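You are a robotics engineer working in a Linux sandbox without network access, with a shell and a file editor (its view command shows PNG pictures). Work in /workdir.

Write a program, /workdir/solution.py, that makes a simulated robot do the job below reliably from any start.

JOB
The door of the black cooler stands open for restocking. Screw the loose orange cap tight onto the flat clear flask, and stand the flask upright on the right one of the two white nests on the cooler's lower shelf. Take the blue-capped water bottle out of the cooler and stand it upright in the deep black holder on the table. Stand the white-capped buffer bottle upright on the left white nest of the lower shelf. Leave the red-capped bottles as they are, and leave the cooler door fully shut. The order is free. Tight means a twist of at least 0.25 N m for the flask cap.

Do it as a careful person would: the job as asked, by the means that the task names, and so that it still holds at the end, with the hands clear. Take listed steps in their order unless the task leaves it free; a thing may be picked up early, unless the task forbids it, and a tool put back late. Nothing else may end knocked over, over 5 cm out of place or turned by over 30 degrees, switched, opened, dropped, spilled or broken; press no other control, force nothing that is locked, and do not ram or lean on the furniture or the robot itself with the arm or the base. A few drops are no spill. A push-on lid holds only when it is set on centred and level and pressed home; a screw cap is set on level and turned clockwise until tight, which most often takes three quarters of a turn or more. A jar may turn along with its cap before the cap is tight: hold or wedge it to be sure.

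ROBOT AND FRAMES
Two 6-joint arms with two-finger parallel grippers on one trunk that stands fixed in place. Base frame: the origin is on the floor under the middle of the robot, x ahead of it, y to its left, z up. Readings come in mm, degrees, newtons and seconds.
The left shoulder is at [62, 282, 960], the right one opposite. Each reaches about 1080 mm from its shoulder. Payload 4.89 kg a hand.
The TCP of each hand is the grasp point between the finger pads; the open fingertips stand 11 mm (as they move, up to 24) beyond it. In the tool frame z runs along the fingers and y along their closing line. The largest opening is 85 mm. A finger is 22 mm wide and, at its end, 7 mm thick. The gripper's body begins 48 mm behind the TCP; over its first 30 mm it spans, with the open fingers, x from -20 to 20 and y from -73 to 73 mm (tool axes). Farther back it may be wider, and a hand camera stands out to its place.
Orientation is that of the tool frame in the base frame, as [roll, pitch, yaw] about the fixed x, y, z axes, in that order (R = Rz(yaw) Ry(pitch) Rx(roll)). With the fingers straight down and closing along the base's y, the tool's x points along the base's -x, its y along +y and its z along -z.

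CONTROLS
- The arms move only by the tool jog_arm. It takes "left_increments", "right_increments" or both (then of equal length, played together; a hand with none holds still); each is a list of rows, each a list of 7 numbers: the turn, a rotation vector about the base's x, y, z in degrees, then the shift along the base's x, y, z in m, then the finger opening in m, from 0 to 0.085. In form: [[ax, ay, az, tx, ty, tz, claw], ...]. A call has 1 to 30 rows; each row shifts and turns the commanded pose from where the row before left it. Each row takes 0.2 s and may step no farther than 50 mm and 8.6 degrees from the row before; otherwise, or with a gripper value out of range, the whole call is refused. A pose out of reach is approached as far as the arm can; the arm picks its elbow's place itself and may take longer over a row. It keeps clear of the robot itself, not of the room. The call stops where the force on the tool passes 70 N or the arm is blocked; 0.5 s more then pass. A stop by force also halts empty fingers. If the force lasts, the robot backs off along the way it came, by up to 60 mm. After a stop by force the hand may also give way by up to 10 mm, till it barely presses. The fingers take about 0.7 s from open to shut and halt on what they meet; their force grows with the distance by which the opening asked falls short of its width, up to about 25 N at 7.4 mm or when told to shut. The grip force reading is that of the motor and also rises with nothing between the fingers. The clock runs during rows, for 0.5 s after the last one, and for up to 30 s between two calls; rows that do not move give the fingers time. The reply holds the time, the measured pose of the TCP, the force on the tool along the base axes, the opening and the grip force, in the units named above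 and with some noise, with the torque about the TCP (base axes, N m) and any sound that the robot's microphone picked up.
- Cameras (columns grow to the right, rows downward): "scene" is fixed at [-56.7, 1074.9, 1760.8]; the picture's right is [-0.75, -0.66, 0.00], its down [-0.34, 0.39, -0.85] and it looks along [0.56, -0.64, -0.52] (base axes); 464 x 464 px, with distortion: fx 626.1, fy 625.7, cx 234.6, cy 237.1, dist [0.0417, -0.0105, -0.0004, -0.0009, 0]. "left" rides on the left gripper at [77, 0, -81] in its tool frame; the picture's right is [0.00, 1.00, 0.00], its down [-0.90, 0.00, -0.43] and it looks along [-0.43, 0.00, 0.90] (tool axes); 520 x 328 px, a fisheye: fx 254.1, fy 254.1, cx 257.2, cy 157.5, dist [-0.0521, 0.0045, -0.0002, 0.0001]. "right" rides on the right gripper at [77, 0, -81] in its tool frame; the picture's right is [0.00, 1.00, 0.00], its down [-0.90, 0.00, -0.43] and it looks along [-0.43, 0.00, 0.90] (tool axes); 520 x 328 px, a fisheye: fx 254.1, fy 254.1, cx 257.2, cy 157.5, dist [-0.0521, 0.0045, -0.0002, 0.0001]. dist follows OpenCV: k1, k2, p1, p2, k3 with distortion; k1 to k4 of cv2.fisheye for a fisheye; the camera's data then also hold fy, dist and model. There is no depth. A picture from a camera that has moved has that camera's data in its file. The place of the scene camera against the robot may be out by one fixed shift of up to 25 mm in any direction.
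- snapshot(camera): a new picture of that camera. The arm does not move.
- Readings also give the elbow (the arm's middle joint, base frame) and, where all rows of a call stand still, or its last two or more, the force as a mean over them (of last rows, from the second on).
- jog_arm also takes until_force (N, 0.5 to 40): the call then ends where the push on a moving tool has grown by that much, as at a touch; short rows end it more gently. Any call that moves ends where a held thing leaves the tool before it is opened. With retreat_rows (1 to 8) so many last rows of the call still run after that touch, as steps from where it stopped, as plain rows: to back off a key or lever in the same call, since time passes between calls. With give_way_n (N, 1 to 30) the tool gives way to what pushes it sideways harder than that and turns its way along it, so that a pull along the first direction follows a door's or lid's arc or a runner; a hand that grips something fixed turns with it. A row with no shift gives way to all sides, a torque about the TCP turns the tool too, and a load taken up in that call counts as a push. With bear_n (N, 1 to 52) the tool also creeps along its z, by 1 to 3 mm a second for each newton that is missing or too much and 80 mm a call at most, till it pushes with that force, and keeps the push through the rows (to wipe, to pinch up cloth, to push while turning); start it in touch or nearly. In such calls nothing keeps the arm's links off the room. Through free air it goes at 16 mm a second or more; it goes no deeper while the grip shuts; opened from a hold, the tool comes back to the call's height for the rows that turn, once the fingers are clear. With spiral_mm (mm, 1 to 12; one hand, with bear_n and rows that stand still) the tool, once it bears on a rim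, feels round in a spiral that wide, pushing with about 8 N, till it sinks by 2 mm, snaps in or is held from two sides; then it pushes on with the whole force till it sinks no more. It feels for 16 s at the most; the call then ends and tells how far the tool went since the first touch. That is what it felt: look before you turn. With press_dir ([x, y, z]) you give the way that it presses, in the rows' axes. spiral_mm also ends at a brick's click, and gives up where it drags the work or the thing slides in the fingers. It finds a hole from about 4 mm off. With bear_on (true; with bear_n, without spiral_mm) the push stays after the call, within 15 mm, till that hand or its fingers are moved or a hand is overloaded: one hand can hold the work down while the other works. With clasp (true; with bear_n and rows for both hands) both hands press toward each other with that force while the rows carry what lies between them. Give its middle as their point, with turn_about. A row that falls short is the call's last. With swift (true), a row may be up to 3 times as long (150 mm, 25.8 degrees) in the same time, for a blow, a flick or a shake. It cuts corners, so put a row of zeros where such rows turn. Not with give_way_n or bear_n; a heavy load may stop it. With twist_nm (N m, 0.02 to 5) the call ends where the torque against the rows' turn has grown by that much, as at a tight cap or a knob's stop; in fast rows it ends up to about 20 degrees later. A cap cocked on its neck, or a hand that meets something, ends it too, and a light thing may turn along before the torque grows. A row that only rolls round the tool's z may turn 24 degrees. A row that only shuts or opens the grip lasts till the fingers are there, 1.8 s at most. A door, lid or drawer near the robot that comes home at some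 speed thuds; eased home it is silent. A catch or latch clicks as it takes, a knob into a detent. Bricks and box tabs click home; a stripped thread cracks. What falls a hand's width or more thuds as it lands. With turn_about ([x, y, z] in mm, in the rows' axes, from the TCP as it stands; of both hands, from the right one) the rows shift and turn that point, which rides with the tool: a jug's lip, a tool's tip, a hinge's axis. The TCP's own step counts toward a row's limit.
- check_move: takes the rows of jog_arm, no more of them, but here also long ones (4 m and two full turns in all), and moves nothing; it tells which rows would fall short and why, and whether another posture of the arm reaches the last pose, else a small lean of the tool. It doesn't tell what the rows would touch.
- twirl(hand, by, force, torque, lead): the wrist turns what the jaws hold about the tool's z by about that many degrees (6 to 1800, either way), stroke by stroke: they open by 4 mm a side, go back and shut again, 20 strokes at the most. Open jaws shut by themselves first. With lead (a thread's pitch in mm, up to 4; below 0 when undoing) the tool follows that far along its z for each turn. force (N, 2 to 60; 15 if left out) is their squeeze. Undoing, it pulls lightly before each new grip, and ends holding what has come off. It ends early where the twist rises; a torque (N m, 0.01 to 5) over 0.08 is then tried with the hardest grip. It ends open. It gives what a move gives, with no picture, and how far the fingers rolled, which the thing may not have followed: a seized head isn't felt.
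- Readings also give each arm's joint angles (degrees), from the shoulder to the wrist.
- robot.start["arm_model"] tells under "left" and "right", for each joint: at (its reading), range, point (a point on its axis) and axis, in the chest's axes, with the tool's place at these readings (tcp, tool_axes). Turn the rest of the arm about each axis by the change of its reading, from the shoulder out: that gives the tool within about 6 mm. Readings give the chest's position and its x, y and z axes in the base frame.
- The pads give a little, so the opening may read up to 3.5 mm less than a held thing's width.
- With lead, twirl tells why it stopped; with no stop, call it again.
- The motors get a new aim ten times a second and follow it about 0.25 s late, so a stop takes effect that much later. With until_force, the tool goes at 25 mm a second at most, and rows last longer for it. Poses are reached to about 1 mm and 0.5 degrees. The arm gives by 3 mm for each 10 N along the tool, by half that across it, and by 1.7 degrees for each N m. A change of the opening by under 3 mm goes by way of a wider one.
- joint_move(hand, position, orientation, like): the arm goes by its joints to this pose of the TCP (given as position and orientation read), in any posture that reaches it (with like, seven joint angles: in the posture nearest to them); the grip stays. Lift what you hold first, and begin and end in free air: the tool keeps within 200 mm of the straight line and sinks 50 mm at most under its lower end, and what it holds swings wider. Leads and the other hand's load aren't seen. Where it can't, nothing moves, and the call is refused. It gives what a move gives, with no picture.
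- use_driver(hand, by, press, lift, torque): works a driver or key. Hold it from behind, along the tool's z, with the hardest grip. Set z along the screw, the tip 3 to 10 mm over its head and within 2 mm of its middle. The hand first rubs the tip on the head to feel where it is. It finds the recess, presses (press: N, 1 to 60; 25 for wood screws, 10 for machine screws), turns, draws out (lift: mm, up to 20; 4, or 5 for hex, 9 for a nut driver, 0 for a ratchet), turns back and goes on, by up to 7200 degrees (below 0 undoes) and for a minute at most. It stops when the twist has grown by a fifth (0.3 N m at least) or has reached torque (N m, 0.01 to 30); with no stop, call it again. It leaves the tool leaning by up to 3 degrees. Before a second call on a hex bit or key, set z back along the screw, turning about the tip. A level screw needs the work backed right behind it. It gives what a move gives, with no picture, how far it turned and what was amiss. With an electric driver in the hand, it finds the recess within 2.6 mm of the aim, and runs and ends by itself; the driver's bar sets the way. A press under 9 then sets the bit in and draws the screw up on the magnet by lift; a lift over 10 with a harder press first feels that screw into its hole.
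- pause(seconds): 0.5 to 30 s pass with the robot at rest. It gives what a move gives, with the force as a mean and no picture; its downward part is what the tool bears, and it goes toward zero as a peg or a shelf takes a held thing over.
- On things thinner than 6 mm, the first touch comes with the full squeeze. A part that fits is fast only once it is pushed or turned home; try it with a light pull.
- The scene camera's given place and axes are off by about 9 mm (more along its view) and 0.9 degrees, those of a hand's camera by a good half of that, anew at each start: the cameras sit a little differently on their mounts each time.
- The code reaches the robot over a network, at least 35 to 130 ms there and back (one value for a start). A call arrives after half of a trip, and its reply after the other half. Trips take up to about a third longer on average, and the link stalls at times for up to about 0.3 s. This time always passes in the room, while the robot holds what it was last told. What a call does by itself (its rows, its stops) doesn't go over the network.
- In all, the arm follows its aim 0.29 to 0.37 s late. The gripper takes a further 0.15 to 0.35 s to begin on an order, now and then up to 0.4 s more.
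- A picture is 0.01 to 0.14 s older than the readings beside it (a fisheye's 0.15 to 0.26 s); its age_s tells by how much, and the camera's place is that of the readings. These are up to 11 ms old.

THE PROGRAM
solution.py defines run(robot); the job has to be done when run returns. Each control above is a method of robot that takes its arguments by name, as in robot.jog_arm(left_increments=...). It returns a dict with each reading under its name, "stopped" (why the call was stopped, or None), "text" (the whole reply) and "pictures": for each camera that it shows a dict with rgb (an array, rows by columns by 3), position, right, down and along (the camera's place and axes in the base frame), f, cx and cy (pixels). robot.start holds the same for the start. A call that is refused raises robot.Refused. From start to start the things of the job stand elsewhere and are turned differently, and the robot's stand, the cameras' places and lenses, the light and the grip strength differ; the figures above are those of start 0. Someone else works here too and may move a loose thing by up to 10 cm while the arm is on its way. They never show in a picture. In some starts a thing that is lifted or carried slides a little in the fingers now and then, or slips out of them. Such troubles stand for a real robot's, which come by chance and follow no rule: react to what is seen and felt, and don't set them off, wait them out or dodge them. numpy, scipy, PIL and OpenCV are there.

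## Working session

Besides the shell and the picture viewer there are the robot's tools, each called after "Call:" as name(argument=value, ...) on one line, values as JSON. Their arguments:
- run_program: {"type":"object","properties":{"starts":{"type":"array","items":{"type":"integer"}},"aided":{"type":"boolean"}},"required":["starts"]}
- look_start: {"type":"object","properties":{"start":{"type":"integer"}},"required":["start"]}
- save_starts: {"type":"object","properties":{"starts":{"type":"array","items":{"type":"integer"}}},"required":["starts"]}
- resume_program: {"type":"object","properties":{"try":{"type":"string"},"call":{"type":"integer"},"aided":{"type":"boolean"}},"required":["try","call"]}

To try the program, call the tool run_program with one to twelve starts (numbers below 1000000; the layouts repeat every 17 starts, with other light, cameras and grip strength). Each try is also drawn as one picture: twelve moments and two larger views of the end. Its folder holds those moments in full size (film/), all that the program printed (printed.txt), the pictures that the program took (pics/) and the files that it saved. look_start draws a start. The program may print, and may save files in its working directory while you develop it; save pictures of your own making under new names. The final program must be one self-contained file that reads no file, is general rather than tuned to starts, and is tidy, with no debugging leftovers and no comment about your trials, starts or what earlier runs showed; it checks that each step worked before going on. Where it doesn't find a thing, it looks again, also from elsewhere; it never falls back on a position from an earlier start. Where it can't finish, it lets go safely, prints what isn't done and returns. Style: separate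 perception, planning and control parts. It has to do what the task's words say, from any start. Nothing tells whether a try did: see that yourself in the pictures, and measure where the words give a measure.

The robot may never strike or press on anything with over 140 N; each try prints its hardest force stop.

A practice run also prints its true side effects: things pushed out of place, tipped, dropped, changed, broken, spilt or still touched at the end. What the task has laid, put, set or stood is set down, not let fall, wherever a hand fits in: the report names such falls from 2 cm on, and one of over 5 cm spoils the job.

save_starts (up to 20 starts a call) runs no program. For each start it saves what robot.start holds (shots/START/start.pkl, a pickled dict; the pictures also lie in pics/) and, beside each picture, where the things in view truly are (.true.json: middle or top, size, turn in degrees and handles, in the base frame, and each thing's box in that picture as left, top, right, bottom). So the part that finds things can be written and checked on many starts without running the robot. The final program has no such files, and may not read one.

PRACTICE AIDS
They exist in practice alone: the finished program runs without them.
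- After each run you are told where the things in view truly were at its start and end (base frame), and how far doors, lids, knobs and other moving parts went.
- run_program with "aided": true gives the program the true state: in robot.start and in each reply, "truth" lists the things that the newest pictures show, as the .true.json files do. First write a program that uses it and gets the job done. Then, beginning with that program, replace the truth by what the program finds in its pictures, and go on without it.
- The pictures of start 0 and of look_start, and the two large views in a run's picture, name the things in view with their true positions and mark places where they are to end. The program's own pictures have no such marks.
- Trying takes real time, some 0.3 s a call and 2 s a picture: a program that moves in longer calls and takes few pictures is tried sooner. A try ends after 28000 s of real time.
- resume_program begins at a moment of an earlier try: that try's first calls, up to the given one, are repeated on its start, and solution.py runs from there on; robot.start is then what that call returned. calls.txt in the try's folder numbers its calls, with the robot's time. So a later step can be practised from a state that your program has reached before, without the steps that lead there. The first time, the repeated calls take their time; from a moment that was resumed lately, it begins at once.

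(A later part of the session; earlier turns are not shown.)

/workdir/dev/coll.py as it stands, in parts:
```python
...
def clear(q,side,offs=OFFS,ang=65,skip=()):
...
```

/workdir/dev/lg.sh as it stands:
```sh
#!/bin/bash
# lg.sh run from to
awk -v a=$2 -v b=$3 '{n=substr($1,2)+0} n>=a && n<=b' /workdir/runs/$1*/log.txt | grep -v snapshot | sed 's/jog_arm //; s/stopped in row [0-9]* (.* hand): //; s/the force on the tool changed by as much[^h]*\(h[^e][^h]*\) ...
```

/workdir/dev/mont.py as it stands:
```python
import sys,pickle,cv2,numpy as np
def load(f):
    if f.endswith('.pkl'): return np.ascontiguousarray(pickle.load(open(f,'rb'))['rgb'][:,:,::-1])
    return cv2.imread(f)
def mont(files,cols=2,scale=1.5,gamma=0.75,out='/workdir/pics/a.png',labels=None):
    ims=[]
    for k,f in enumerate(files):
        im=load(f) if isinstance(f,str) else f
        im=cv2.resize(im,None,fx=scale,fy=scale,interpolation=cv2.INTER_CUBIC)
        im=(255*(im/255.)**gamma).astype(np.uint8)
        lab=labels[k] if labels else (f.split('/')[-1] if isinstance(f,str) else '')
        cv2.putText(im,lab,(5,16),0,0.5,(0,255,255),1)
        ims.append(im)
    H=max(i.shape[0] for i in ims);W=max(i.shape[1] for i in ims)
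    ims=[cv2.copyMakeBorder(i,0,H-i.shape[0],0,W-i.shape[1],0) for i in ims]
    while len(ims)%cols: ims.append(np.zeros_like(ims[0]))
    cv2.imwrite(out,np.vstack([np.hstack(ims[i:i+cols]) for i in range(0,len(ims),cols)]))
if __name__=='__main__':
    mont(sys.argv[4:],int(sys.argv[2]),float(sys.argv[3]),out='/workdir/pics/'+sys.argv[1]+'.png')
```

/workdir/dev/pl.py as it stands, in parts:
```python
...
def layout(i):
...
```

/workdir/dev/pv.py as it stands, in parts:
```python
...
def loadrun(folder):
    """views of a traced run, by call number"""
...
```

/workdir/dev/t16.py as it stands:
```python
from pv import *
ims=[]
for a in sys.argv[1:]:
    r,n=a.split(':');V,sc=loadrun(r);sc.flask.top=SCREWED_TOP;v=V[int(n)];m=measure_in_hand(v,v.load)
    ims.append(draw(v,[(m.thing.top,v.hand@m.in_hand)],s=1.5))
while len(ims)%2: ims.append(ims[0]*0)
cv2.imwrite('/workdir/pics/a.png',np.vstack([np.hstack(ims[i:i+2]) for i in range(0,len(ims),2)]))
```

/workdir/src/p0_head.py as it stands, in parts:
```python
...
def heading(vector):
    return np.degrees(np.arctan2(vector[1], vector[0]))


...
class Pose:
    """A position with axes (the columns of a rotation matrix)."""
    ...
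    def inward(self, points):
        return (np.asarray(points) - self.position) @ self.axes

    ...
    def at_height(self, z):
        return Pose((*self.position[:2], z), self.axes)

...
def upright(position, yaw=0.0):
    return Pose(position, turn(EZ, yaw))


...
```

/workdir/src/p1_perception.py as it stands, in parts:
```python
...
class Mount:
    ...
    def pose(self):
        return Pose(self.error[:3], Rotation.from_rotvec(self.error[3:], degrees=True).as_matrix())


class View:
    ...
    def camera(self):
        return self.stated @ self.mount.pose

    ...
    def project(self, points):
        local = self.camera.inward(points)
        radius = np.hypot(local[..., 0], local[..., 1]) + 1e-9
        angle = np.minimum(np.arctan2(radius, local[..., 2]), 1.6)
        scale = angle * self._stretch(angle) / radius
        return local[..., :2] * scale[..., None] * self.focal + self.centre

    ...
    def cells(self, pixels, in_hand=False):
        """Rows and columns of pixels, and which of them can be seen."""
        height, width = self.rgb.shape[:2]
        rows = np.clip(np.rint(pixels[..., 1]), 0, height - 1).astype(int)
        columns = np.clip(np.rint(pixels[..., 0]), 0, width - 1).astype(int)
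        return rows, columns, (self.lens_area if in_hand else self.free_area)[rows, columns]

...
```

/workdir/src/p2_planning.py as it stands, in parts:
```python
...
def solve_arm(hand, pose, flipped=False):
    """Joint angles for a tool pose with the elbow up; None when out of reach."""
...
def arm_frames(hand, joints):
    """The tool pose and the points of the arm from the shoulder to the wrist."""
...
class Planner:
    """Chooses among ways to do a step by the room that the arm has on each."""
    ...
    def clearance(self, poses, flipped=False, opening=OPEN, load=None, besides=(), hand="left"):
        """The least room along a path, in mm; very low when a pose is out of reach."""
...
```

Call:
run_program(starts=[21,22,23,24,25,26,27,28], aided=true)

```text
start 21: the program ran to its end; ended at 487 s after 222 calls; force stops 0; side effects: none; picture: runs/022_start21/film.png
truly, at the start (base frame, mm): culture flask middle [909.0, 485.0, 878.0], turned 3.0 degrees; lower right cooler nest top [850.0, -85.0, 1015.0], turned -90.0 degrees; sterile water bottle middle [850.0, 50.0, 1103.0], turned -90.0 degrees; deep plate holder seat top [740.0, 386.0, 806.0], turned -90.0 degrees; buffer bottle middle [826.0, 648.0, 888.0], turned -179.0 degrees; lower left cooler nest top [850.0, 50.0, 1015.0], turned -90.0 degrees; cooler door middle [458.0, -156.0, 1289.0], turned to 65.0 degrees (shut 0.0, open 120.0)
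truly, at the end (base frame, mm): culture flask middle [847.0, -85.0, 1093.0], turned 168.0 degrees; lower right cooler nest top [850.0, -85.0, 1015.0], turned -90.0 degrees; sterile water bottle middle [741.0, 387.0, 894.0], turned -81.0 degrees; deep plate holder seat top [740.0, 386.0, 806.0], turned -90.0 degrees; buffer bottle middle [851.0, 49.0, 1103.0], turned 160.0 degrees; lower left cooler nest top [850.0, 50.0, 1015.0], turned -90.0 degrees; cooler door middle [729.0, 0.0, 1289.0], turned to -0.0 degrees (shut 0.0, open 120.0); bottle cap middle [741.0, 387.0, 975.0], turned -81.0 degrees; bottle cap middle [851.0, 49.0, 1184.0], turned 160.0 degrees; bottle cap middle [950.0, 195.0, 1170.0], turned -86.0 degrees; medium bottle middle [950.0, 195.0, 1409.0], turned -95.0 degrees; deep plate holder middle [740.0, 386.0, 821.0], turned -90.0 degrees
truly, parts that move: cooler door turns from 0 (shut) to 120 (open) degrees: 65 at the start, 0 to 65 on the way, -0 at the end
[46]     in_hand flask change [ 0.   0.  -8.3] tilt 0.5 err [5.3 4.7 7.4] true tilt 0 yaw err 19.9
[46] hanging None flask
[48]     in_hand flask change [ 0.  -0.  -9.1] tilt 0.5 err [1.4 6.6 8.6] true tilt 0 yaw err 20.6
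[48] hanging None flask
[50]     in_hand flask change [ 0.  -0.  -8.8] tilt 0.4 err [-3.7  6.2  7.8] true tilt 0 yaw err 20.5
[50] hanging None flask
Mishap: the flask was lost from sight.
[52]     in_hand flask change [ 0.   0.  -8.6] tilt 0.4 err [-6.9  3.   7.7] true tilt 0 yaw err 20.6
[151]     in_hand flask change [-3.8 -0.   4.7] tilt 3.9 err [1.  0.1 1.3] true tilt 2 yaw err 0.0
The job is done.
calls 222 t 487.4 cpu 18

start 22: the program ran to its end; ended at 394 s after 169 calls; force stops 0; side effects: none; picture: runs/022_start22/film.png
truly, at the start (base frame, mm): culture flask middle [884.0, 418.0, 878.0], turned 86.0 degrees; lower right cooler nest top [800.0, -135.0, 1015.0], turned -90.0 degrees; sterile water bottle middle [800.0, 0.0, 1103.0], turned -90.0 degrees; deep plate holder seat top [722.0, 420.0, 806.0], turned -90.0 degrees; buffer bottle middle [700.0, 654.0, 888.0], turned -48.0 degrees; lower left cooler nest top [800.0, 0.0, 1015.0], turned -90.0 degrees; cooler door middle [408.0, -206.0, 1289.0], turned to 65.0 degrees (shut 0.0, open 120.0)
truly, at the end (base frame, mm): culture flask middle [801.0, -135.0, 1093.0], turned -12.0 degrees; lower right cooler nest top [800.0, -135.0, 1015.0], turned -90.0 degrees; sterile water bottle middle [721.0, 418.0, 894.0], turned -91.0 degrees; deep plate holder seat top [722.0, 420.0, 806.0], turned -90.0 degrees; buffer bottle middle [801.0, 1.0, 1103.0], turned -65.0 degrees; cooler door middle [679.0, -50.0, 1289.0], turned to -0.0 degrees (shut 0.0, open 120.0); bottle cap middle [721.0, 418.0, 975.0], turned -91.0 degrees; bottle cap middle [801.0, 1.0, 1184.0], turned -65.0 degrees; deep plate holder middle [722.0, 420.0, 821.0], turned -90.0 degrees; bottle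 cap middle [900.0, 145.0, 1170.0], turned -86.0 degrees; medium bottle middle [900.0, 145.0, 1409.0], turned -95.0 degrees
truly, parts that move: cooler door turns from 0 (shut) to 120 (open) degrees: 65 at the start, -0 to 65 on the way, -0 at the end
The job is done.
calls 169 t 393.5 cpu 19

start 23: the program ran to its end; ended at 397 s after 165 calls; force stops 0; side effects: none; picture: runs/022_start23/film.png
truly, at the start (base frame, mm): culture flask middle [865.0, 456.0, 878.0], turned -152.0 degrees; lower right cooler nest top [800.0, -85.0, 1015.0], turned -90.0 degrees; sterile water bottle middle [802.0, 32.0, 1103.0], turned -10.0 degrees; deep plate holder seat top [690.0, 413.0, 806.0], turned -90.0 degrees; buffer bottle middle [646.0, 661.0, 888.0], turned -40.0 degrees; lower left cooler nest top [800.0, 50.0, 1015.0], turned -90.0 degrees; cooler door middle [408.0, -156.0, 1289.0], turned to 65.0 degrees (shut 0.0, open 120.0)
truly, at the end (base frame, mm): culture flask middle [800.0, -85.0, 1093.0], turned -9.0 degrees; lower right cooler nest top [800.0, -85.0, 1015.0], turned -90.0 degrees; sterile water bottle middle [689.0, 411.0, 894.0], turned -4.0 degrees; deep plate holder seat top [690.0, 413.0, 806.0], turned -90.0 degrees; buffer bottle middle [800.0, 50.0, 1103.0], turned -53.0 degrees; lower left cooler nest top [800.0, 50.0, 1015.0], turned -90.0 degrees; cooler door middle [679.0, 0.0, 1289.0], turned to -0.0 degrees (shut 0.0, open 120.0); bottle cap middle [689.0, 411.0, 975.0], turned -4.0 degrees; bottle cap middle [800.0, 50.0, 1184.0], turned -53.0 degrees; deep plate holder middle [690.0, 413.0, 821.0], turned -90.0 degrees; bottle cap middle [900.0, 195.0, 1170.0], turned -86.0 degrees; medium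 bottle middle [900.0, 195.0, 1409.0], turned -95.0 degrees
truly, parts that move: cooler door turns from 0 (shut) to 120 (open) degrees: 65 at the start, 0 to 65 on the way, -0 at the end
The job is done.
calls 165 t 397.3 cpu 16

start 24: the program ran to its end; ended at 401 s after 179 calls; force stops 0; side effects: none; picture: runs/022_start24/film.png
truly, at the start (base frame, mm): culture flask middle [789.0, 469.0, 878.0], turned 74.0 degrees; lower right cooler nest top [750.0, -85.0, 1015.0], turned -90.0 degrees; sterile water bottle middle [750.0, 50.0, 1103.0], turned -90.0 degrees; deep plate holder seat top [640.0, 433.0, 806.0], turned -90.0 degrees; buffer bottle middle [748.0, 719.0, 888.0], turned -101.0 degrees; lower left cooler nest top [750.0, 50.0, 1015.0], turned -90.0 degrees; cooler door middle [358.0, -156.0, 1289.0], turned to 65.0 degrees (shut 0.0, open 120.0)
truly, at the end (base frame, mm): culture flask middle [751.0, -85.0, 1093.0], turned -12.0 degrees; lower right cooler nest top [750.0, -85.0, 1015.0], turned -90.0 degrees; sterile water bottle middle [642.0, 432.0, 894.0], turned -87.0 degrees; deep plate holder seat top [640.0, 433.0, 806.0], turned -90.0 degrees; buffer bottle middle [751.0, 50.0, 1103.0], turned -147.0 degrees; lower left cooler nest top [750.0, 50.0, 1015.0], turned -90.0 degrees; cooler door middle [629.0, 0.0, 1289.0], turned to -0.0 degrees (shut 0.0, open 120.0); bottle cap middle [642.0, 432.0, 975.0], turned -87.0 degrees; bottle cap middle [751.0, 50.0, 1184.0], turned -147.0 degrees; deep plate holder middle [640.0, 433.0, 821.0], turned -90.0 degrees; bottle cap middle [850.0, 195.0, 1170.0], turned -86.0 degrees; medium bottle middle [850.0, 195.0, 1409.0], turned -95.0 degrees;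 flask cap middle [751.0, -85.0, 1166.0], turned -30.0 degrees; medium bottle middle [850.0, 195.0, 1089.0], turned -86.0 degrees
truly, parts that move: cooler door turns from 0 (shut) to 120 (open) degrees: 65 at the start, -0 to 65 on the way, -0 at the end
[20] BADFIND black holder [ 6.   1.5  0.  -0.4] 0.67
[33] hook False 0 z 13.9
[140] SLID _travel water bottle [-11.  -0.   4.] -> [-15.  -0.   4.] tilt 0 -> 1 z 1149.0
The job is done.
calls 179 t 400.9 cpu 16

start 25: the program ran to its end; ended at 452 s after 195 calls; force stops 0; side effects: none; picture: runs/022_start25/film.png
truly, at the start (base frame, mm): culture flask middle [819.0, 355.0, 878.0], turned 36.0 degrees; lower right cooler nest top [800.0, -135.0, 1015.0], turned -90.0 degrees; sterile water bottle middle [800.0, 0.0, 1103.0], turned -90.0 degrees; deep plate holder seat top [690.0, 386.0, 806.0], turned -90.0 degrees; buffer bottle middle [775.0, 564.0, 888.0], turned 17.0 degrees; lower left cooler nest top [800.0, 0.0, 1015.0], turned -90.0 degrees; cooler door middle [408.0, -206.0, 1289.0], turned to 65.0 degrees (shut 0.0, open 120.0)
truly, at the end (base frame, mm): culture flask middle [799.0, -135.0, 1093.0], turned -12.0 degrees; lower right cooler nest top [800.0, -135.0, 1015.0], turned -90.0 degrees; sterile water bottle middle [693.0, 384.0, 894.0], turned -87.0 degrees; deep plate holder seat top [690.0, 386.0, 806.0], turned -90.0 degrees; buffer bottle middle [800.0, 1.0, 1103.0], turned 17.0 degrees; lower left cooler nest top [800.0, 0.0, 1015.0], turned -90.0 degrees; cooler door middle [679.0, -50.0, 1289.0], turned to -0.0 degrees (shut 0.0, open 120.0); bottle cap middle [693.0, 384.0, 975.0], turned -87.0 degrees; bottle cap middle [800.0, 1.0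, 1184.0], turned 17.0 degrees; deep plate holder middle [690.0, 386.0, 821.0], turned -90.0 degrees; bottle cap middle [900.0, 145.0, 1170.0], turned -86.0 degrees; medium bottle middle [900.0, 145.0, 1409.0], turned -95.0 degrees
truly, parts that move: cooler door turns from 0 (shut) to 120 (open) degrees: 65 at the start, -0 to 65 on the way, -0 at the end
[35] hook False 0 z 13.4
[53] hanging None flask
The job is done.
calls 195 t 451.8 cpu 37

start 26: the program ran to its end; ended at 398 s after 189 calls; force stops 0; side effects: flask tipped; flask was dropped, not set down; picture: runs/022_start26/film.png
truly, at the start (base frame, mm): culture flask middle [900.0, 346.0, 878.0], turned -90.0 degrees; lower right cooler nest top [850.0, -135.0, 1015.0], turned -90.0 degrees; sterile water bottle middle [866.0, -1.0, 1103.0], turned -23.0 degrees; deep plate holder seat top [740.0, 386.0, 806.0], turned -90.0 degrees; buffer bottle middle [769.0, 606.0, 888.0], turned 78.0 degrees; lower left cooler nest top [850.0, 0.0, 1015.0], turned -90.0 degrees; cooler door middle [458.0, -206.0, 1289.0], turned to 65.0 degrees (shut 0.0, open 120.0)
truly, at the end (base frame, mm): culture flask middle [556.0, -140.0, 19.0], turned 173.0 degrees; lower right cooler nest top [850.0, -135.0, 1015.0], turned -90.0 degrees; sterile water bottle middle [866.0, -1.0, 1103.0], turned -23.0 degrees; deep plate holder seat top [740.0, 386.0, 806.0], turned -90.0 degrees; buffer bottle middle [769.0, 606.0, 888.0], turned 78.0 degrees; lower left cooler nest top [850.0, 0.0, 1015.0], turned -90.0 degrees; cooler door middle [458.0, -206.0, 1289.0], turned to 65.0 degrees (shut 0.0, open 120.0); bottle cap middle [866.0, -1.0, 1184.0], turned -23.0 degrees; bottle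 cap middle [950.0, 145.0, 1170.0], turned -86.0 degrees; medium bottle middle [950.0, 145.0, 1089.0], turned -86.0 degrees; medium bottle middle [950.0, 145.0, 1409.0], turned -95.0 degrees
truly, parts that move: cooler door turns from 0 (shut) to 120 (open) degrees: 65 at the start, 65 to 65 on the way, 65 at the end
[104] SLID _lift orange cap [68. -0. -4.] -> [ 31.   0. -34.] tilt 0 -> 24 z 979.0
[104] SLID _lift flask [-5. -0.  3.] -> [-32.   1.   4.] tilt 0 -> 24 z 912.0
[106] SLID _lift orange cap [ 31.   1. -33.] -> [ 27.   0. -36.] tilt 24 -> 26 z 1194.0
[107] STOP _travel stopped in row 19 (left hand): the held thing left the tool; the commanded pose is now the measured one
[107] THUD _travel
[107] MOVED _travel flask [ 865.  492. 1128.] -> [ 638. -110.   58.] yaw -167.0 tilt 70 hand [ 658.   34. 1142.]
Mishap: the flask slipped in the fingers.
[108] MOVED clear_hand flask [ 638. -110.   58.] -> [ 556. -140.   19.] yaw 173.0 tilt 90 hand [ 659.   35. 1141.]
Mishap: the flask was not found.
Mishap: the flask was not found.
Mishap: the flask was not found.
Mishap: the flask was not found.
Mishap: the flask was not found.
Mishap: the flask was not found.
Mishap: the flask was not found.
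Mishap: the flask was not found.
Mishap: the flask was not found.
Stopped: the flask was not found. Not done: the flask on the right nest, the water bottle in the holder, the buffer bottle on the left nest, the cooler door shut.
calls 189 t 398.3 cpu 31

start 27: the program ran to its end; ended at 468 s after 218 calls; force stops 0; side effects: none; picture: runs/022_start27/film.png
truly, at the start (base frame, mm): culture flask middle [871.0, 388.0, 878.0], turned 139.0 degrees; lower right cooler nest top [800.0, -135.0, 1015.0], turned -90.0 degrees; sterile water bottle middle [793.0, 18.0, 1103.0], turned 5.0 degrees; deep plate holder seat top [690.0, 366.0, 806.0], turned -90.0 degrees; buffer bottle middle [711.0, 650.0, 888.0], turned 145.0 degrees; lower left cooler nest top [800.0, 0.0, 1015.0], turned -90.0 degrees; cooler door middle [408.0, -206.0, 1289.0], turned to 65.0 degrees (shut 0.0, open 120.0)
truly, at the end (base frame, mm): culture flask middle [796.0, -136.0, 1093.0], turned -12.0 degrees; lower right cooler nest top [800.0, -135.0, 1015.0], turned -90.0 degrees; sterile water bottle middle [691.0, 364.0, 894.0], turned 20.0 degrees; deep plate holder seat top [690.0, 366.0, 806.0], turned -90.0 degrees; buffer bottle middle [801.0, 2.0, 1103.0], turned 131.0 degrees; lower left cooler nest top [800.0, 0.0, 1015.0], turned -90.0 degrees; cooler door middle [679.0, -50.0, 1289.0], turned to -0.0 degrees (shut 0.0, open 120.0); bottle cap middle [691.0, 364.0, 975.0], turned 20.0 degrees; bottle cap middle [801.0, 2.0, 1184.0], turned 131.0 degrees; deep plate holder middle [690.0, 366.0, 821.0], turned -90.0 degrees; bottle cap middle [900.0, 145.0, 1170.0], turned -86.0 degrees; medium bottle middle [900.0, 145.0, 1409.0], turned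 -95.0 degrees
truly, parts that move: cooler door turns from 0 (shut) to 120 (open) degrees: 65 at the start, -0 to 65 on the way, -0 at the end
[104] SLID _lift orange cap [65.  0. -4.] -> [ 38.   1. -24.] tilt 0 -> 16 z 986.0
[104] SLID _lift flask [-7.  0.  4.] -> [-30.  -0.   5.] tilt 0 -> 16 z 915.0
[105]     in_hand flask change [-18.6  -0.   14.3] tilt 13.9 err [-3.6 -0.1  0.4] true tilt 16 yaw err -0.1
[107] MOVED _release flask [820. 490. 883.] -> [842. 491. 878.] yaw 0.0 tilt 0 hand [818. 490. 913.]
Mishap: the flask slid too far in the fingers.
[119] SLID _lift orange cap [66.  1. -5.] -> [  6.   1. -15.] tilt 0 -> 17 z 953.0
[119] SLID _lift flask [-7.  0.  2.] -> [-61.  -0.  14.] tilt 0 -> 17 z 883.0
[121] MOVED _release flask [848. 491. 883.] -> [873. 492. 878.] yaw 2.0 tilt 0 hand [841. 491. 945.]
Mishap: the flask slipped in the fingers.
[135] SLID _lift orange cap [66. -0. -5.] -> [ 59.   0. -10.] tilt 0 -> 3 z 1224.0
[135] SLID _lift flask [-7. -0.  3.] -> [-13.  -0.   1.] tilt 0 -> 3 z 1151.0
[136] SLID _travel orange cap [ 59.   0. -10.] -> [ 53.  -1. -11.] tilt 3 -> 3 z 1185.0
[136] SLID _travel flask [-13.  -0.   1.] -> [-19.  -0.   2.] tilt 3 -> 3 z 1112.0
[137]     in_hand flask change [-9.6  0.   7.1] tilt 5.5 err [ 1.4 -0.6  1.1] true tilt 3 yaw err 0.2
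[144] MOVED _release flask [ 790. -135. 1095.] -> [ 796. -136. 1093.] yaw -12.0 tilt 0 hand [ 791. -135. 1114.]
Mishap: the buffer bottle slipped in the fingers.
The job is done.
calls 218 t 467.5 cpu 18

start 28: the program ran to its end; ended at 371 s after 164 calls; force stops 0; side effects: none; picture: runs/022_start28/film.png
truly, at the start (base frame, mm): culture flask middle [818.0, 361.0, 878.0], turned -9.0 degrees; lower right cooler nest top [800.0, -135.0, 1015.0], turned -90.0 degrees; sterile water bottle middle [777.0, -11.0, 1103.0], turned -90.0 degrees; deep plate holder seat top [690.0, 448.0, 806.0], turned -90.0 degrees; buffer bottle middle [777.0, 617.0, 888.0], turned -92.0 degrees; cooler door middle [408.0, -206.0, 1289.0], turned to 65.0 degrees (shut 0.0, open 120.0)
truly, at the end (base frame, mm): culture flask middle [801.0, -137.0, 1093.0], turned 172.0 degrees; lower right cooler nest top [800.0, -135.0, 1015.0], turned -90.0 degrees; sterile water bottle middle [679.0, 442.0, 894.0], turned -53.0 degrees; deep plate holder seat top [690.0, 448.0, 806.0], turned -90.0 degrees; buffer bottle middle [814.0, 600.0, 888.0], turned -87.0 degrees; lower left cooler nest top [800.0, 0.0, 1015.0], turned -90.0 degrees; cooler door middle [408.0, -206.0, 1289.0], turned to 65.0 degrees (shut 0.0, open 120.0); bottle cap middle [814.0, 600.0, 969.0], turned -87.0 degrees; deep plate holder middle [690.0, 448.0, 821.0], turned -90.0 degrees
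truly, parts that move: cooler door turns from 0 (shut) to 120 (open) degrees: 65 at the start, 65 to 65 on the way, 65 at the end
[112] BADFIND water bottle [6.6 2.9 0.  0. ] 0.81
[155] STOP _lift stopped in row 9 (left hand): the arm was blocked; the commanded pose is now the measured one
Mishap: the left arm was stopped (stopped in row 9 (left hand): the arm was blocked; the commanded pose is now the measured one).
[162] MOVED _release water bottle [692. 452. 894.] -> [679. 442. 894.] yaw -53.0 tilt 0 hand [713. 565. 914.]
Mishap: there is no clear way to pick up the buffer bottle.
Mishap: there is no clear way to pick up the buffer bottle.
Mishap: there is no clear way to pick up the buffer bottle.
Mishap: there is no clear way to pick up the buffer bottle.
Mishap: there is no clear way to pick up the buffer bottle.
Mishap: there is no clear way to pick up the buffer bottle.
Mishap: there is no clear way to pick up the buffer bottle.
Mishap: there is no clear way to pick up the buffer bottle.
Mishap: there is no clear way to pick up the buffer bottle.
Stopped: there is no clear way to pick up the buffer bottle. Not done: the buffer bottle on the left nest, the cooler door shut.
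calls 164 t 370.5 cpu 19
```

```bash
cd /workdir/dev; ./lg.sh 022_start26 102 107; echo; ./lg.sh 022_start27 102 107;./lg.sh 022_start27 118 121; ./lg.sh 022_start27 134 137; grep -n "buffer" ../runs/022_start27/log.txt | tail -22 | cut -c1-150 | head -8; echo; ./lg.sh 022_start28 144 164; python3 t16.py 022_start26:105 022_start27:105 022_start21:46 022_start25:53
```

```text
[102 248s] _take {'until_force': 8} l [866.6, 492.2, 883.0] w 85.2 F [-0.1, 0.4, -0.4] T [0.03, 0.02, 0.03] 
[103 250s] _take l [866.3, 492.2, 883.2] w 38.3 F [1.0, 0.5, 0.4] T [-0.01, 0.03, -0.02] 
[104 252s] _lift l [865.4, 492.4, 944.3] w 38.0 F [0.0, 0.1, 0.3] T [0.03, 0.0, 0.04] 
[104 252s] SLID _lift orange cap [68. -0. -4.] -> [ 31.   0. -34.] tilt 0 -> 24 z 979.0
[104 252s] SLID _lift flask [-5. -0.  3.] -> [-32.   1.   4.] tilt 0 -> 24 z 912.0
[105 252s]     in_hand flask change [0. 0. 0.] tilt 0.0 err [ 3.6  1.7 27.1] true tilt 24 yaw err -0.9
[106 256s] _lift l [866.1, 491.8, 1163.6] w 38.0 F [-0.7, -0.7, -0.4] T [-0.01, 0.02, -0.06] 
[106 256s] SLID _lift orange cap [ 31.   1. -33.] -> [ 27.   0. -36.] tilt 24 -> 26 z 1194.0
[107 260s] _travel l [658.2, 33.7, 1141.8] w 0.0 F [-0.2, 1.2, 0.3] T [-0.03, 0.02, -0.11] the held thing left the tool; the commanded pose is now the heard: thud, thud, thud
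[107 260s] STOP _travel the held thing left the tool; the commanded pose is now the measured one
[107 260s] THUD _travel
[107 260s] MOVED _travel flask [ 865.  492. 1128.] -> [ 638. -110.   58.] yaw -167.0 tilt 70 hand [ 658.   34. 1142.]

[102 237s] _take {'until_force': 8} l [818.6, 490.5, 885.7] w 84.8 F [-0.3, 0.1, -0.8] T [0.0, 0.01, 0.02] 
[103 240s] _take l [818.6, 490.4, 885.8] w 38.5 F [0.4, -0.6, 0.6] T [0.05, -0.01, -0.02] 
[104 241s] _lift l [818.7, 491.7, 945.5] w 38.0 F [0.4, -0.2, -0.6] T [-0.02, 0.03, 0.01] 
[104 241s] SLID _lift orange cap [65.  0. -4.] -> [ 38.   1. -24.] tilt 0 -> 16 z 986.0
[104 241s] SLID _lift flask [-7.  0.  4.] -> [-30.  -0.   5.] tilt 0 -> 16 z 915.0
[105 241s]     in_hand flask change [-18.6  -0.   14.3] tilt 13.9 err [-3.6 -0.1  0.4] true tilt 16 yaw err -0.1
[106 245s] _lift {'until_force': 3} l [818.6, 490.2, 913.1] w 38.0 F [-0.1, -0.5, 0.1] T [0.0, -0.09, 0.01] TOUCH he 
[107 247s] _release l [818.5, 490.1, 913.0] w 85.3 F [-0.4, 0.4, 0.3] T [0.0, 0.0, -0.01] 
[107 247s] MOVED _release flask [820. 490. 883.] -> [842. 491. 878.] yaw 0.0 tilt 0 hand [818. 490. 913.]
[118 265s] _take l [840.4, 490.2, 884.9] w 38.5 F [0.1, 0.4, 0.2] T [0.0, 0.0, -0.01] 
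[119 267s] _lift l [840.9, 490.9, 945.2] w 31.0 F [0.2, 0.0, -0.7] T [-0.01, 0.03, 0.0] 
[119 267s] SLID _lift orange cap [66.  1. -5.] -> [  6.   1. -15.] tilt 0 -> 17 z 953.0
[119 267s] SLID _lift flask [-7.  0.  2.] -> [-61.  -0.  14.] tilt 0 -> 17 z 883.0
[120 268s] _lift {'until_force': 3} l [841.0, 491.0, 945.0] w 31.5 F [1.1, 0.6, 0.3] T [0.0, 0.03, -0.04] TOUCH he c
[121 270s] _release l [841.0, 490.9, 945.0] w 85.4 F [-0.1, -0.1, -0.1] T [-0.01, 0.0, -0.01] 
[121 270s] MOVED _release flask [848. 491. 883.] -> [873. 492. 878.] yaw 2.0 tilt 0 hand [841. 491. 945.]
[134 289s]     in_hand flask change [0. 0. 0.] tilt 0.1 err [ 0.9 -0.3 -0.4] true tilt 0 yaw err -0.1
[135 292s] _lift l [872.0, 494.0, 1164.0] w 38.5 F [0.7, 0.6, -1.2] T [0.0, 0.01, -0.02] 
[135 292s] SLID _lift orange cap [66. -0. -5.] -> [ 59.   0. -10.] tilt 0 -> 3 z 1224.0
[135 292s] SLID _lift flask [-7. -0.  3.] -> [-13.  -0.   1.] tilt 0 -> 3 z 1151.0
[136 298s] _travel l [619.3, -95.5, 1131.0] w 38.5 F [-0.9, -0.2, -0.9] T [-0.01, 0.0, -0.01] 
[136 298s] SLID _travel orange cap [ 59.   0. -10.] -> [ 53.  -1. -11.] tilt 3 -> 3 z 1185.0
[136 298s] SLID _travel flask [-13.  -0.   1.] -> [-19.  -0.   2.] tilt 3 -> 3 z 1112.0
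[137 298s]     in_hand flask change [-9.6  0.   7.1] tilt 5.5 err [ 1.4 -0.6  1.1] true tilt 3 yaw err 0.2
[137 298s]    find water bottle True q 0.99 guesses 1 err [-0.1  0.   0.  -0. ]
17:[14 24s]    find buffer bottle True q 0.75 guesses 90 err [0.1 0.8 0.  0. ]
38:[26 55s]    find buffer bottle True q 0.66 guesses 1 err [-0.2  1.1  0.   0. ]
100:[80 180s]    find buffer bottle True q 0.94 guesses 1 err [1.2 0.5 0.  0. ]
104:[82 187s]    find buffer bottle True q 0.93 guesses 1 err [0.6 0.1 0.  0. ]
246:[176 371s]    find buffer bottle True q 0.94 guesses 1 err [ 0.6 -1.2  0.   0. ]
249:[178 374s]    find buffer bottle True q 0.87 guesses 1 err [ 1.1 -0.1  0.   0. ]
252:[180 375s]    find buffer bottle True q 0.85 guesses 1 err [ 0.7 -0.3  0.   0. ]
260:[187 389s]    find buffer bottle True q 0.92 guesses 1 err [ 1.4 -0.3  0.   0. ]

[144 322s] _release l [582.5, 451.3, 1164.7] w 85.1 F [-0.2, -0.2, -0.4] T [-0.02, -0.02, -0.02] 
[145 325s] _travel l [672.3, 589.0, 1164.8] w 85.1 F [0.7, 0.1, 0.0] T [-0.01, 0.0, -0.02] 
[146 325s]    find buffer bottle True q 0.91 guesses 1 err [ 0.3  2.1  0.  -0. ]
[147 327s] _take l [672.0, 589.4, 911.9] w 85.1 F [0.0, -0.5, -1.1] T [-0.02, -0.02, 0.0] 
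[148 327s]    find buffer bottle True q 0.94 guesses 1 err [-0.1  0.1  0.  -0. ]
[149 329s] _take l [723.3, 604.2, 905.7] w 85.1 F [-0.4, 0.1, -0.3] T [0.02, 0.04, -0.01] 
[150 329s]    find buffer bottle True q 0.81 guesses 1 err [ 0.6  0.1  0.  -0. ]
[151 332s] _take {'until_force': 8} l [774.6, 617.5, 900.6] w 85.1 F [-0.7, -0.8, 0.5] T [0.02, -0.02, 0.01] 
[152 334s] _take l [774.6, 617.4, 900.7] w 70.7 F [0.7, -0.6, -0.4] T [-0.01, 0.05, 0.07] 
[153 336s] _lift l [774.8, 616.2, 960.3] w 70.7 F [-0.2, -0.5, -6.0] T [-0.01, 0.03, 0.01] 
[154 336s]     in_hand buffer bottle change [0. 0. 0.] tilt 0.1 err [ 0.4  0.1 -0.4] true tilt 0 yaw err -74.1
[155 340s] _lift l [766.3, 608.1, 1148.8] w 70.7 F [0.3, 0.5, -5.7] T [0.0, 0.01, -0.02] the arm was blocked; the commanded pose is now the measured 
[155 340s] STOP _lift the arm was blocked; the commanded pose is now the measured one
[156 340s]     in_hand buffer bottle change [0. 0. 0.] tilt 0.7 err [-0.2 -0.1  0.1] true tilt 1 yaw err -74.1
[157 343s] _travel l [811.0, 598.9, 1165.9] w 70.7 F [0.8, -0.2, -5.7] T [0.0, 0.0, 0.03] 
[158 349s] clear_hand {'until_force': 3} l [810.9, 599.2, 1076.6] w 70.7 F [0.4, -0.4, -5.5] T [-0.01, 0.04, -0.03] 
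[159 356s] clear_hand {'until_force': 3} l [810.9, 598.7, 985.7] w 70.7 F [-0.2, 0.0, -4.8] T [-0.02, 0.0, -0.01] 
[160 363s] clear_hand {'until_force': 3} l [811.8, 599.1, 900.8] w 70.7 F [0.4, -0.5, -3.1] T [0.08, 0.0, -0.04] TOUCH he 
[161 365s] _release l [811.2, 598.5, 900.7] w 85.3 F [0.0, 0.4, -0.4] T [0.01, 0.01, -0.02] 
[162 368s] _release l [712.6, 565.3, 913.5] w 85.3 F [-0.1, 2.6, 0.5] T [-0.03, 0.0, -0.06] 
[162 368s] MOVED _release water bottle [692. 452. 894.] -> [679. 442. 894.] yaw -53.0 tilt 0 hand [713. 565. 914.]
[163 368s]    find buffer bottle True q 0.92 guesses 1 err [ 1.  -0.2  0.  -0. ]
[164 370s] _release l [710.6, 566.9, 1163.4] w 85.3 F [0.0, 0.3, 0.1] T [-0.01, 0.03, 0.01] 
```

View /workdir/pics/a.png

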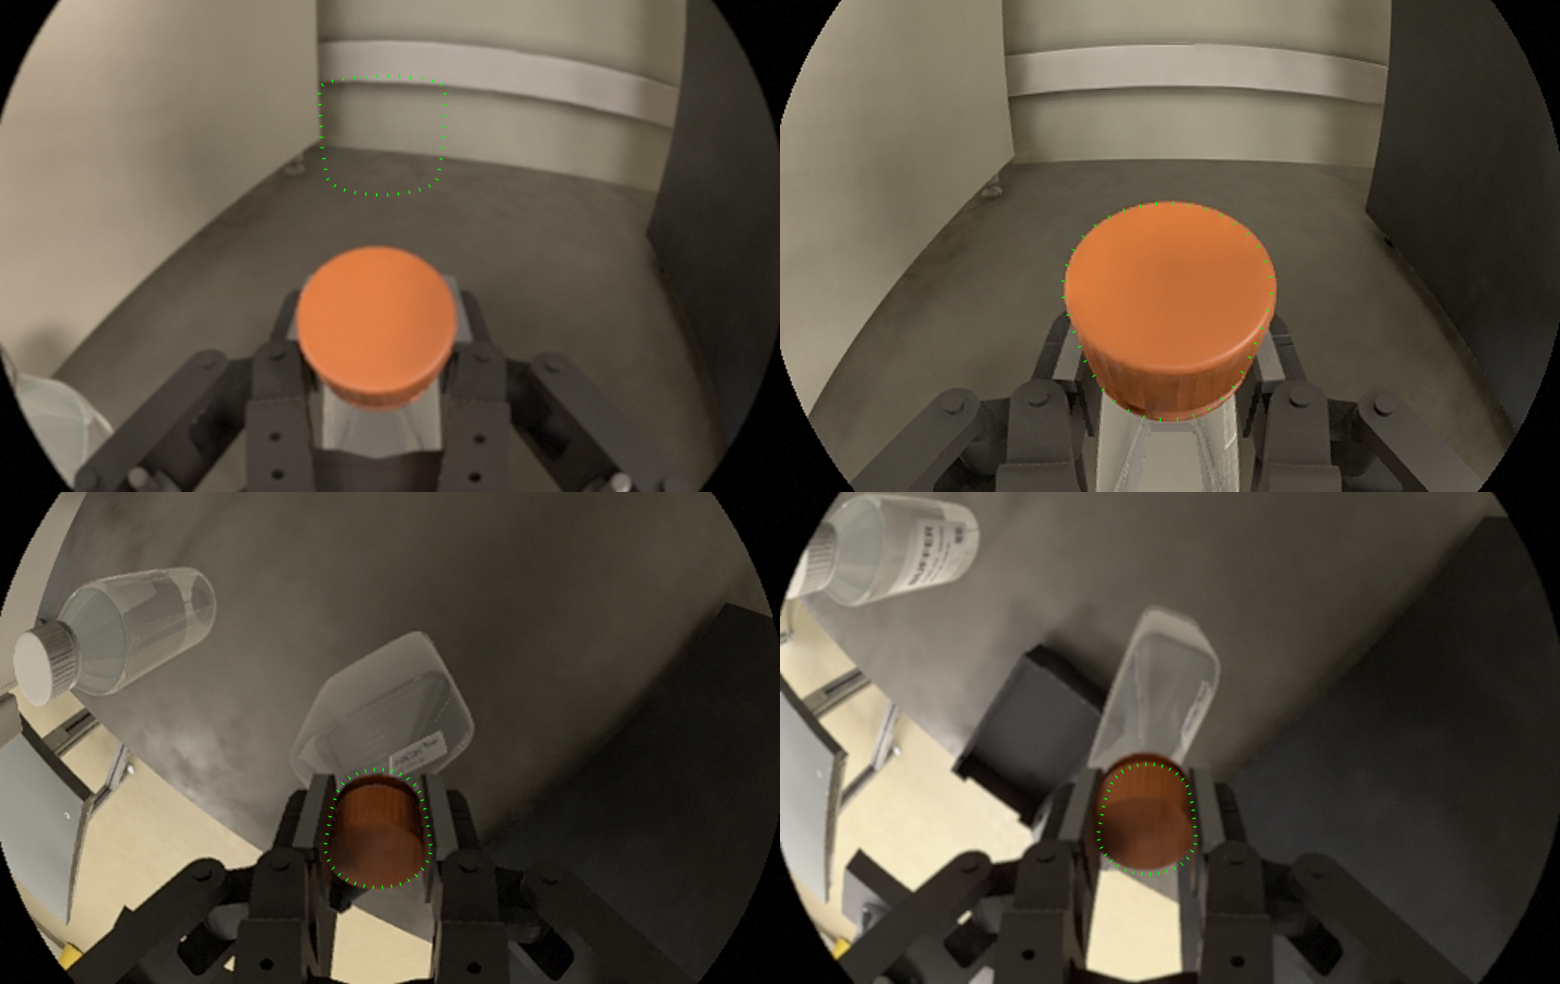

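```bash
cd /workdir/dev; ./lg.sh 022_start21 10 46 | cut -c1-150 | grep -v "_take l\|_travel l"; ./lg.sh 022_start24 26 39 | cut -c1-150; python3 - <<'E'
from pv import *
for r in sorted(glob.glob('/workdir/runs/02[12]_*')):
    V,sc=loadrun(r);print(r[-11:],list(V.values())[-1].mount.error)
E
```

```text
[15 26s]    find orange cap True q 0.98 guesses 90 err [ 0.7 -0.4  0.   0. ]
[15 26s]    find flask True q 0.94 guesses 90 err [ 0.1 -0.8  0.  -1.5]
[15 26s]    find buffer bottle True q 0.87 guesses 90 err [ 0.6 -0.1  0.  -0. ]
[15 26s]    find black holder True q 0.7 guesses 90 err [-0.3  0.4  0.   0. ]
[15 26s]    find water bottle True q 0.98 guesses 64 err [ 1.6 -0.5  0.  -0. ]
[19 42s]    find orange cap True q 0.96 guesses 1 err [ 0.3 -0.3  0.   0. ]
[19 42s]    find flask True q 0.94 guesses 1 err [ 0.3 -0.7  0.   0.3]
[22 45s]    find orange cap True q 0.98 guesses 1 err [ 0.3 -0.3  0.   0. ]
[23 49s] _take {'until_force': 8} l [898.7, 550.1, 827.1] w 50.6 F [0.5, -0.9, 0.0] T [-0.05, 0.0, -0.02] 
[25 53s] _lift l [897.2, 550.1, 884.2] w 28.5 F [-0.5, 0.1, 0.2] T [-0.01, -0.01, -0.01] 
[26 54s] _lift l [898.9, 550.1, 887.4] w 28.5 F [-0.2, 0.0, 0.3] T [0.01, 0.01, -0.03] 
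[27 54s]     in_hand orange cap change [0. 0. 0.] tilt 0.0 err [-0.1 -0.6 -0.1] true tilt 0 yaw err 89.9
[28 56s] _lift l [900.0, 547.9, 1030.6] w 28.5 F [-0.2, 0.9, -0.6] T [-0.02, -0.02, 0.02] 
[29 58s] _seat_cap l [910.2, 486.4, 1030.5] w 28.5 F [-0.3, 0.3, 0.6] T [-0.02, 0.01, -0.01] 
[30 58s]     in_hand orange cap change [0. 0. 0.] tilt 0.1 err [ 0.2 -0.3  0. ] true tilt 0 yaw err 89.7
[30 58s]    find flask True q 0.97 guesses 1 err [ 0.1 -0.1  0.   0.5]
[30 58s]    find black holder True q 0.7 guesses 1 err [ 2.  -0.5  0.   0.7]
[31 60s] _hook_cap l [898.8, 485.5, 994.5] w 28.5 F [-0.2, 0.1, 0.6] T [-0.03, 0.0, -0.01] 
[32 62s] _hook_cap {'until_force': 2} l [897.4, 486.8, 979.6] w 28.5 F [1.1, 0.4, 1.6] T [0.0, -0.01, -0.01] TOUCH he 
[33 66s] _hook_cap l [909.1, 485.4, 977.8] w 28.5 F [0.0, 0.9, -0.3] T [0.01, 0.0, -0.04] 
[34 68s] _hook_cap {'until_force': 3} l [909.0, 485.5, 972.8] w 28.5 F [-0.1, -0.1, 0.4] T [-0.01, 0.06, 0.03] TOUCH he c
[34 68s] hook True 0 z -10.2
[35 70s] _seat_cap l [908.4, 486.3, 972.6] w 45.3 F [-0.5, 0.3, 0.1] T [0.06, -0.01, -0.02] 
[36 71s] _seat_cap l [908.7, 486.5, 1031.6] w 45.3 F [0.7, 0.5, -0.1] T [-0.06, 0.03, 0.03] 
[39 78s]    find flask True q 0.96 guesses 1 err [-0.1  0.   0.   1.3]
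[39 78s]    find buffer bottle True q 0.83 guesses 1 err [-0.9  1.6  0.  -0. ]
[41 79s]    find flask True q 0.95 guesses 1 err [-0.1 -0.3  0.   0.9]
[41 79s]    find buffer bottle True q 0.8 guesses 1 err [-0.9  1.8  0.  -0. ]
[42 82s] _take {'until_force': 8} l [904.7, 484.9, 960.1] w 45.3 F [0.5, 0.2, 0.1] T [0.0, 0.01, 0.0] 
[44 87s] _lift_by_cap {'bear_n': 8, 'twist_nm': 0.2} l [904.6, 484.0, 958.8] w 28.3 F [1.0, -1.9, 8.2] T [-0.18, -0.02, 0.07] 
[45 89s] _lift_by_cap l [904.5, 485.5, 1016.9] w 28.3 F [0.3, -0.1, 0.5] T [0.02, 0.0, 0.01] 
[46 89s]     in_hand flask change [ 0.   0.  -8.3] tilt 0.5 err [5.3 4.7 7.4] true tilt 0 yaw err 19.9
[46 89s] hanging None flask
[26 54s] _seat_cap l [793.3, 469.9, 1030.5] w 28.5 F [1.4, 0.3, 0.7] T [-0.01, 0.02, -0.02] 
[27 54s]     in_hand orange cap change [0. 0. 0.] tilt 0.3 err [ 0.4  0.3 -0.3] true tilt 0 yaw err 89.7
[27 54s]    find flask True q 0.97 guesses 1 err [ 1.1 -0.4  0.  -0.4]
[28 56s] _hook_cap l [787.3, 458.8, 994.8] w 28.5 F [0.4, -0.9, 0.4] T [0.0, -0.01, 0.0] 
[29 59s] _hook_cap {'until_force': 2} l [788.0, 456.0, 979.6] w 28.5 F [0.0, -0.6, 1.1] T [0.03, 0.0, 0.01] TOUCH he 
[30 64s] _hook_cap l [791.4, 469.2, 984.0] w 28.5 F [0.7, -1.8, 9.7] T [0.07, 0.01, -0.01] 
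[31 65s] _hook_cap l [791.2, 467.6, 983.2] w 28.5 F [-1.0, -2.1, 20.5] T [0.21, 0.01, 0.02] 
[32 67s] _hook_cap {'until_force': 3} l [791.0, 467.3, 983.3] w 28.5 F [-0.1, -0.3, 2.8] T [0.02, 0.01, 0.01] TOUCH he c
[33 68s] _hook_cap l [791.2, 468.4, 997.2] w 28.5 F [-0.2, 0.4, 0.4] T [0.01, 0.01, 0.02] 
[33 68s] hook False 0 z 13.9
[34 69s] _seat_cap l [791.4, 470.2, 1030.5] w 28.2 F [-0.9, 0.4, -0.1] T [0.0, 0.01, 0.03] 
[35 69s]     in_hand orange cap change [0. 0. 0.] tilt 0.4 err [ 0.5 -0.4 -0.3] true tilt 1 yaw err -88.0
[35 69s]    find flask True q 0.96 guesses 1 err [ 1.  -0.5  0.  -0.3]
[36 71s] _hook_cap l [786.9, 458.6, 995.5] w 28.2 F [0.1, -0.3, 0.3] T [0.0, 0.01, 0.01] 
[37 74s] _hook_cap {'until_force': 2} l [787.8, 457.0, 979.5] w 28.2 F [0.0, 0.4, 0.6] T [0.0, -0.03, -0.01] TOUCH he 
[38 78s] _hook_cap l [790.4, 470.0, 977.9] w 28.2 F [-0.5, 0.3, -0.4] T [0.0, 0.0, 0.0] 
[39 80s] _hook_cap {'until_force': 3} l [791.2, 469.6, 972.6] w 28.2 F [0.5, 0.4, 1.5] T [-0.01, -0.01, 0.04] TOUCH he c
[39 80s] hook True 0 z -10.7
021_start12 [-1.3 -0.2  8.3 -0.   0.4 -0. ]
021_start13 [-0.8  4.   3.7  0.2  0.5 -0.3]
021_start15 [ 6.5 -0.9  4.7  0.6  0.3 -0.2]
022_start21 [ 3.   1.7  1.8  0.1  0.1 -0.1]
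022_start22 [-0.5 -2.6 -9.2  0.6  0.6 -0.4]
022_start23 [-0.1 -0.7 10.7 -0.  -0.4 -0.2]
022_start24 [ 1.8  1.   7.3  0.1  0.6 -0.3]
022_start25 [ 5.   3.7  3.8 -0.   0.8  0.1]
022_start26 [ 1.2  1.3 -8.6 -0.1  0.2 -0. ]
022_start27 [-0.5  1.3 12.1  1.  -0.2 -0.3]
022_start28 [ 4.2 -8.5  6.8 -0.   0.2 -0.2]
```

```bash
cd /workdir/dev; cat > t17.py <<'E'
exec(open('pl.py').read().split("if __name__")[0])
_bd=block_distance;REC=[]
def block_distance(b,s):
    d=_bd(b,s);REC.append((d.min(),b.pose.position,s[d.argmin()]));return d
import pv
V,_=pv.loadrun('022_start28')
sc=layout(11);pl=Planner(sc);sc.cap.pose=sc.flask.pose=sc.buffer.pose=None;sc.water.pose=upright((692,452,806))
h=Pose(V[163].hand.position,V[163].hand.axes)
for p in [h,Pose(V[154].hand.position,V[154].hand.axes).at_height(1165),Pose(V[156].hand.position,V[156].hand.axes)]:
    REC.clear();print(p.position,heading(p.axes[:,2]),p.pitch,solve_arm('left',p,True),pl.clearance([p],True),[(round(d),b,s) for d,b,s in sorted(REC,key=lambda r:r[0])[:2]])
print(arm_frames('left',solve_arm('left',p,True))[1])
E
python3 t17.py; ls ../runs/022_start28/film; sed -n '150,158p' ../runs/022_start28/calls.txt; grep -c . ../runs/022_start28/printed.txt
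```

```text
[712.6 565.3 913.5] 17.895140048525434 6.299383414725025 [-27.7  24.5   0.  117.2  45.2 -80.2  -1. ] -7.69797417315575 [(-8, array([692., 452., 876.]), array([667.4, 498.2, 920.6,  23. ])), (8, array([692. , 452. , 895.5]), array([667.4, 498.2, 920.6,  23. ]))]
[ 774.8  616.2 1165. ] 14.906074491147274 6.2990365946339155 [-31.1  15.    0.   86.7   5.2 -73.9  -1.9] 18.465280704191798 [(18, array([ 564. , 1109. , 1317.5]), array([ 481. ,  678.3, 1290.9,   47. ])), (61, array([ 945., 1118., 1300.]), array([ 730.3,  659.7, 1168.6,   15. ]))]
[ 766.3  608.1 1148.8] 14.891976946885197 6.898722232289566 [-30.8  14.2   0.   89.8   6.8 -74.2  -1.8] 28.066370867482135 [(28, array([ 564. , 1109. , 1317.5]), array([ 474.3,  671.2, 1277.1,   47. ])), (69, array([ 945., 1118., 1300.]), array([ 721.8,  651.6, 1152.5,   15. ]))]
[[ 130.6  301.4  960. ]
 [ 220.1  354.7 1372. ]
 [ 153.1  467.3 1372. ]
 [ 479.9  661.9 1277.1]
 [ 544.8  552.7 1277.1]
 [ 534.1  546.4 1177.9]]
00_0s.png
01_19s.png
02_43s.png
03_68s.png
04_86s.png
05_113s.png
06_142s.png
07_174s.png
08_217s.png
09_264s.png
10_315s.png
11_371s.png
150 328.9 s snapshot
151 331.8 s jog_arm
152 334.3 s jog_arm
153 336.2 s jog_arm
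154 336.2 s snapshot
155 339.5 s jog_arm
156 339.5 s snapshot
157 342.7 s jog_arm
158 349.4 s jog_arm
15
```

View /workdir/runs/022_start28/film.png

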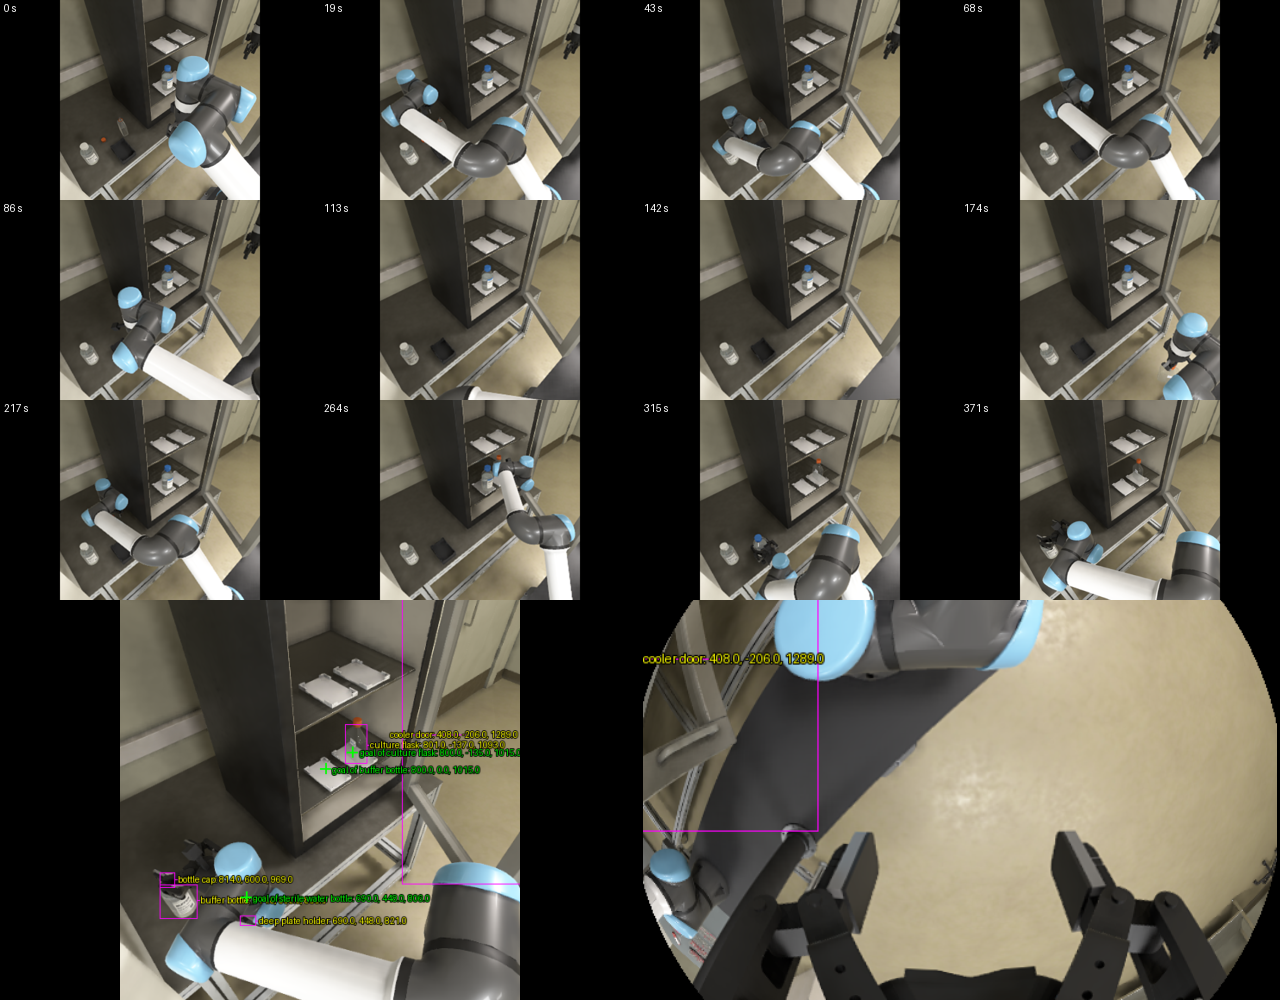

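```bash
cd /workdir/dev; cat > t18.py <<'E'
from pv import *
exec(open('/workdir/src/p2_planning.py').read())
import json
def boxlines(lo,hi):
    c=np.array([[x,y,z] for x in (lo[0],hi[0]) for y in (lo[1],hi[1]) for z in (lo[2],hi[2])],float)
    return [np.linspace(c[i],c[j],60) for i in range(8) for j in range(i) if (np.abs(c[i]-c[j])>0).sum()==1]
V,sc=loadrun('022_start28');ims=[]
best=[]
for n,v in V.items():
    uv=v.project(np.array([520.,720,1300]));d=v.camera.inward(np.array([520.,720,1300]))
    if d[2]>0 and v.cells(uv)[2]: best.append(n)
print(best)
E
python3 t18.py; cd ..; python3 - <<'E'
import cv2,numpy as np
ims=[cv2.resize(cv2.imread(f'/workdir/shots/{i}/pics/000_scene.png'),None,fx=1.1,fy=1.1) for i in (9,7,3)]
im=np.hstack(ims);cv2.imwrite('/workdir/pics/a.png',(255*(im/255.)**.6).astype(np.uint8))
E
```

```text
[]
```

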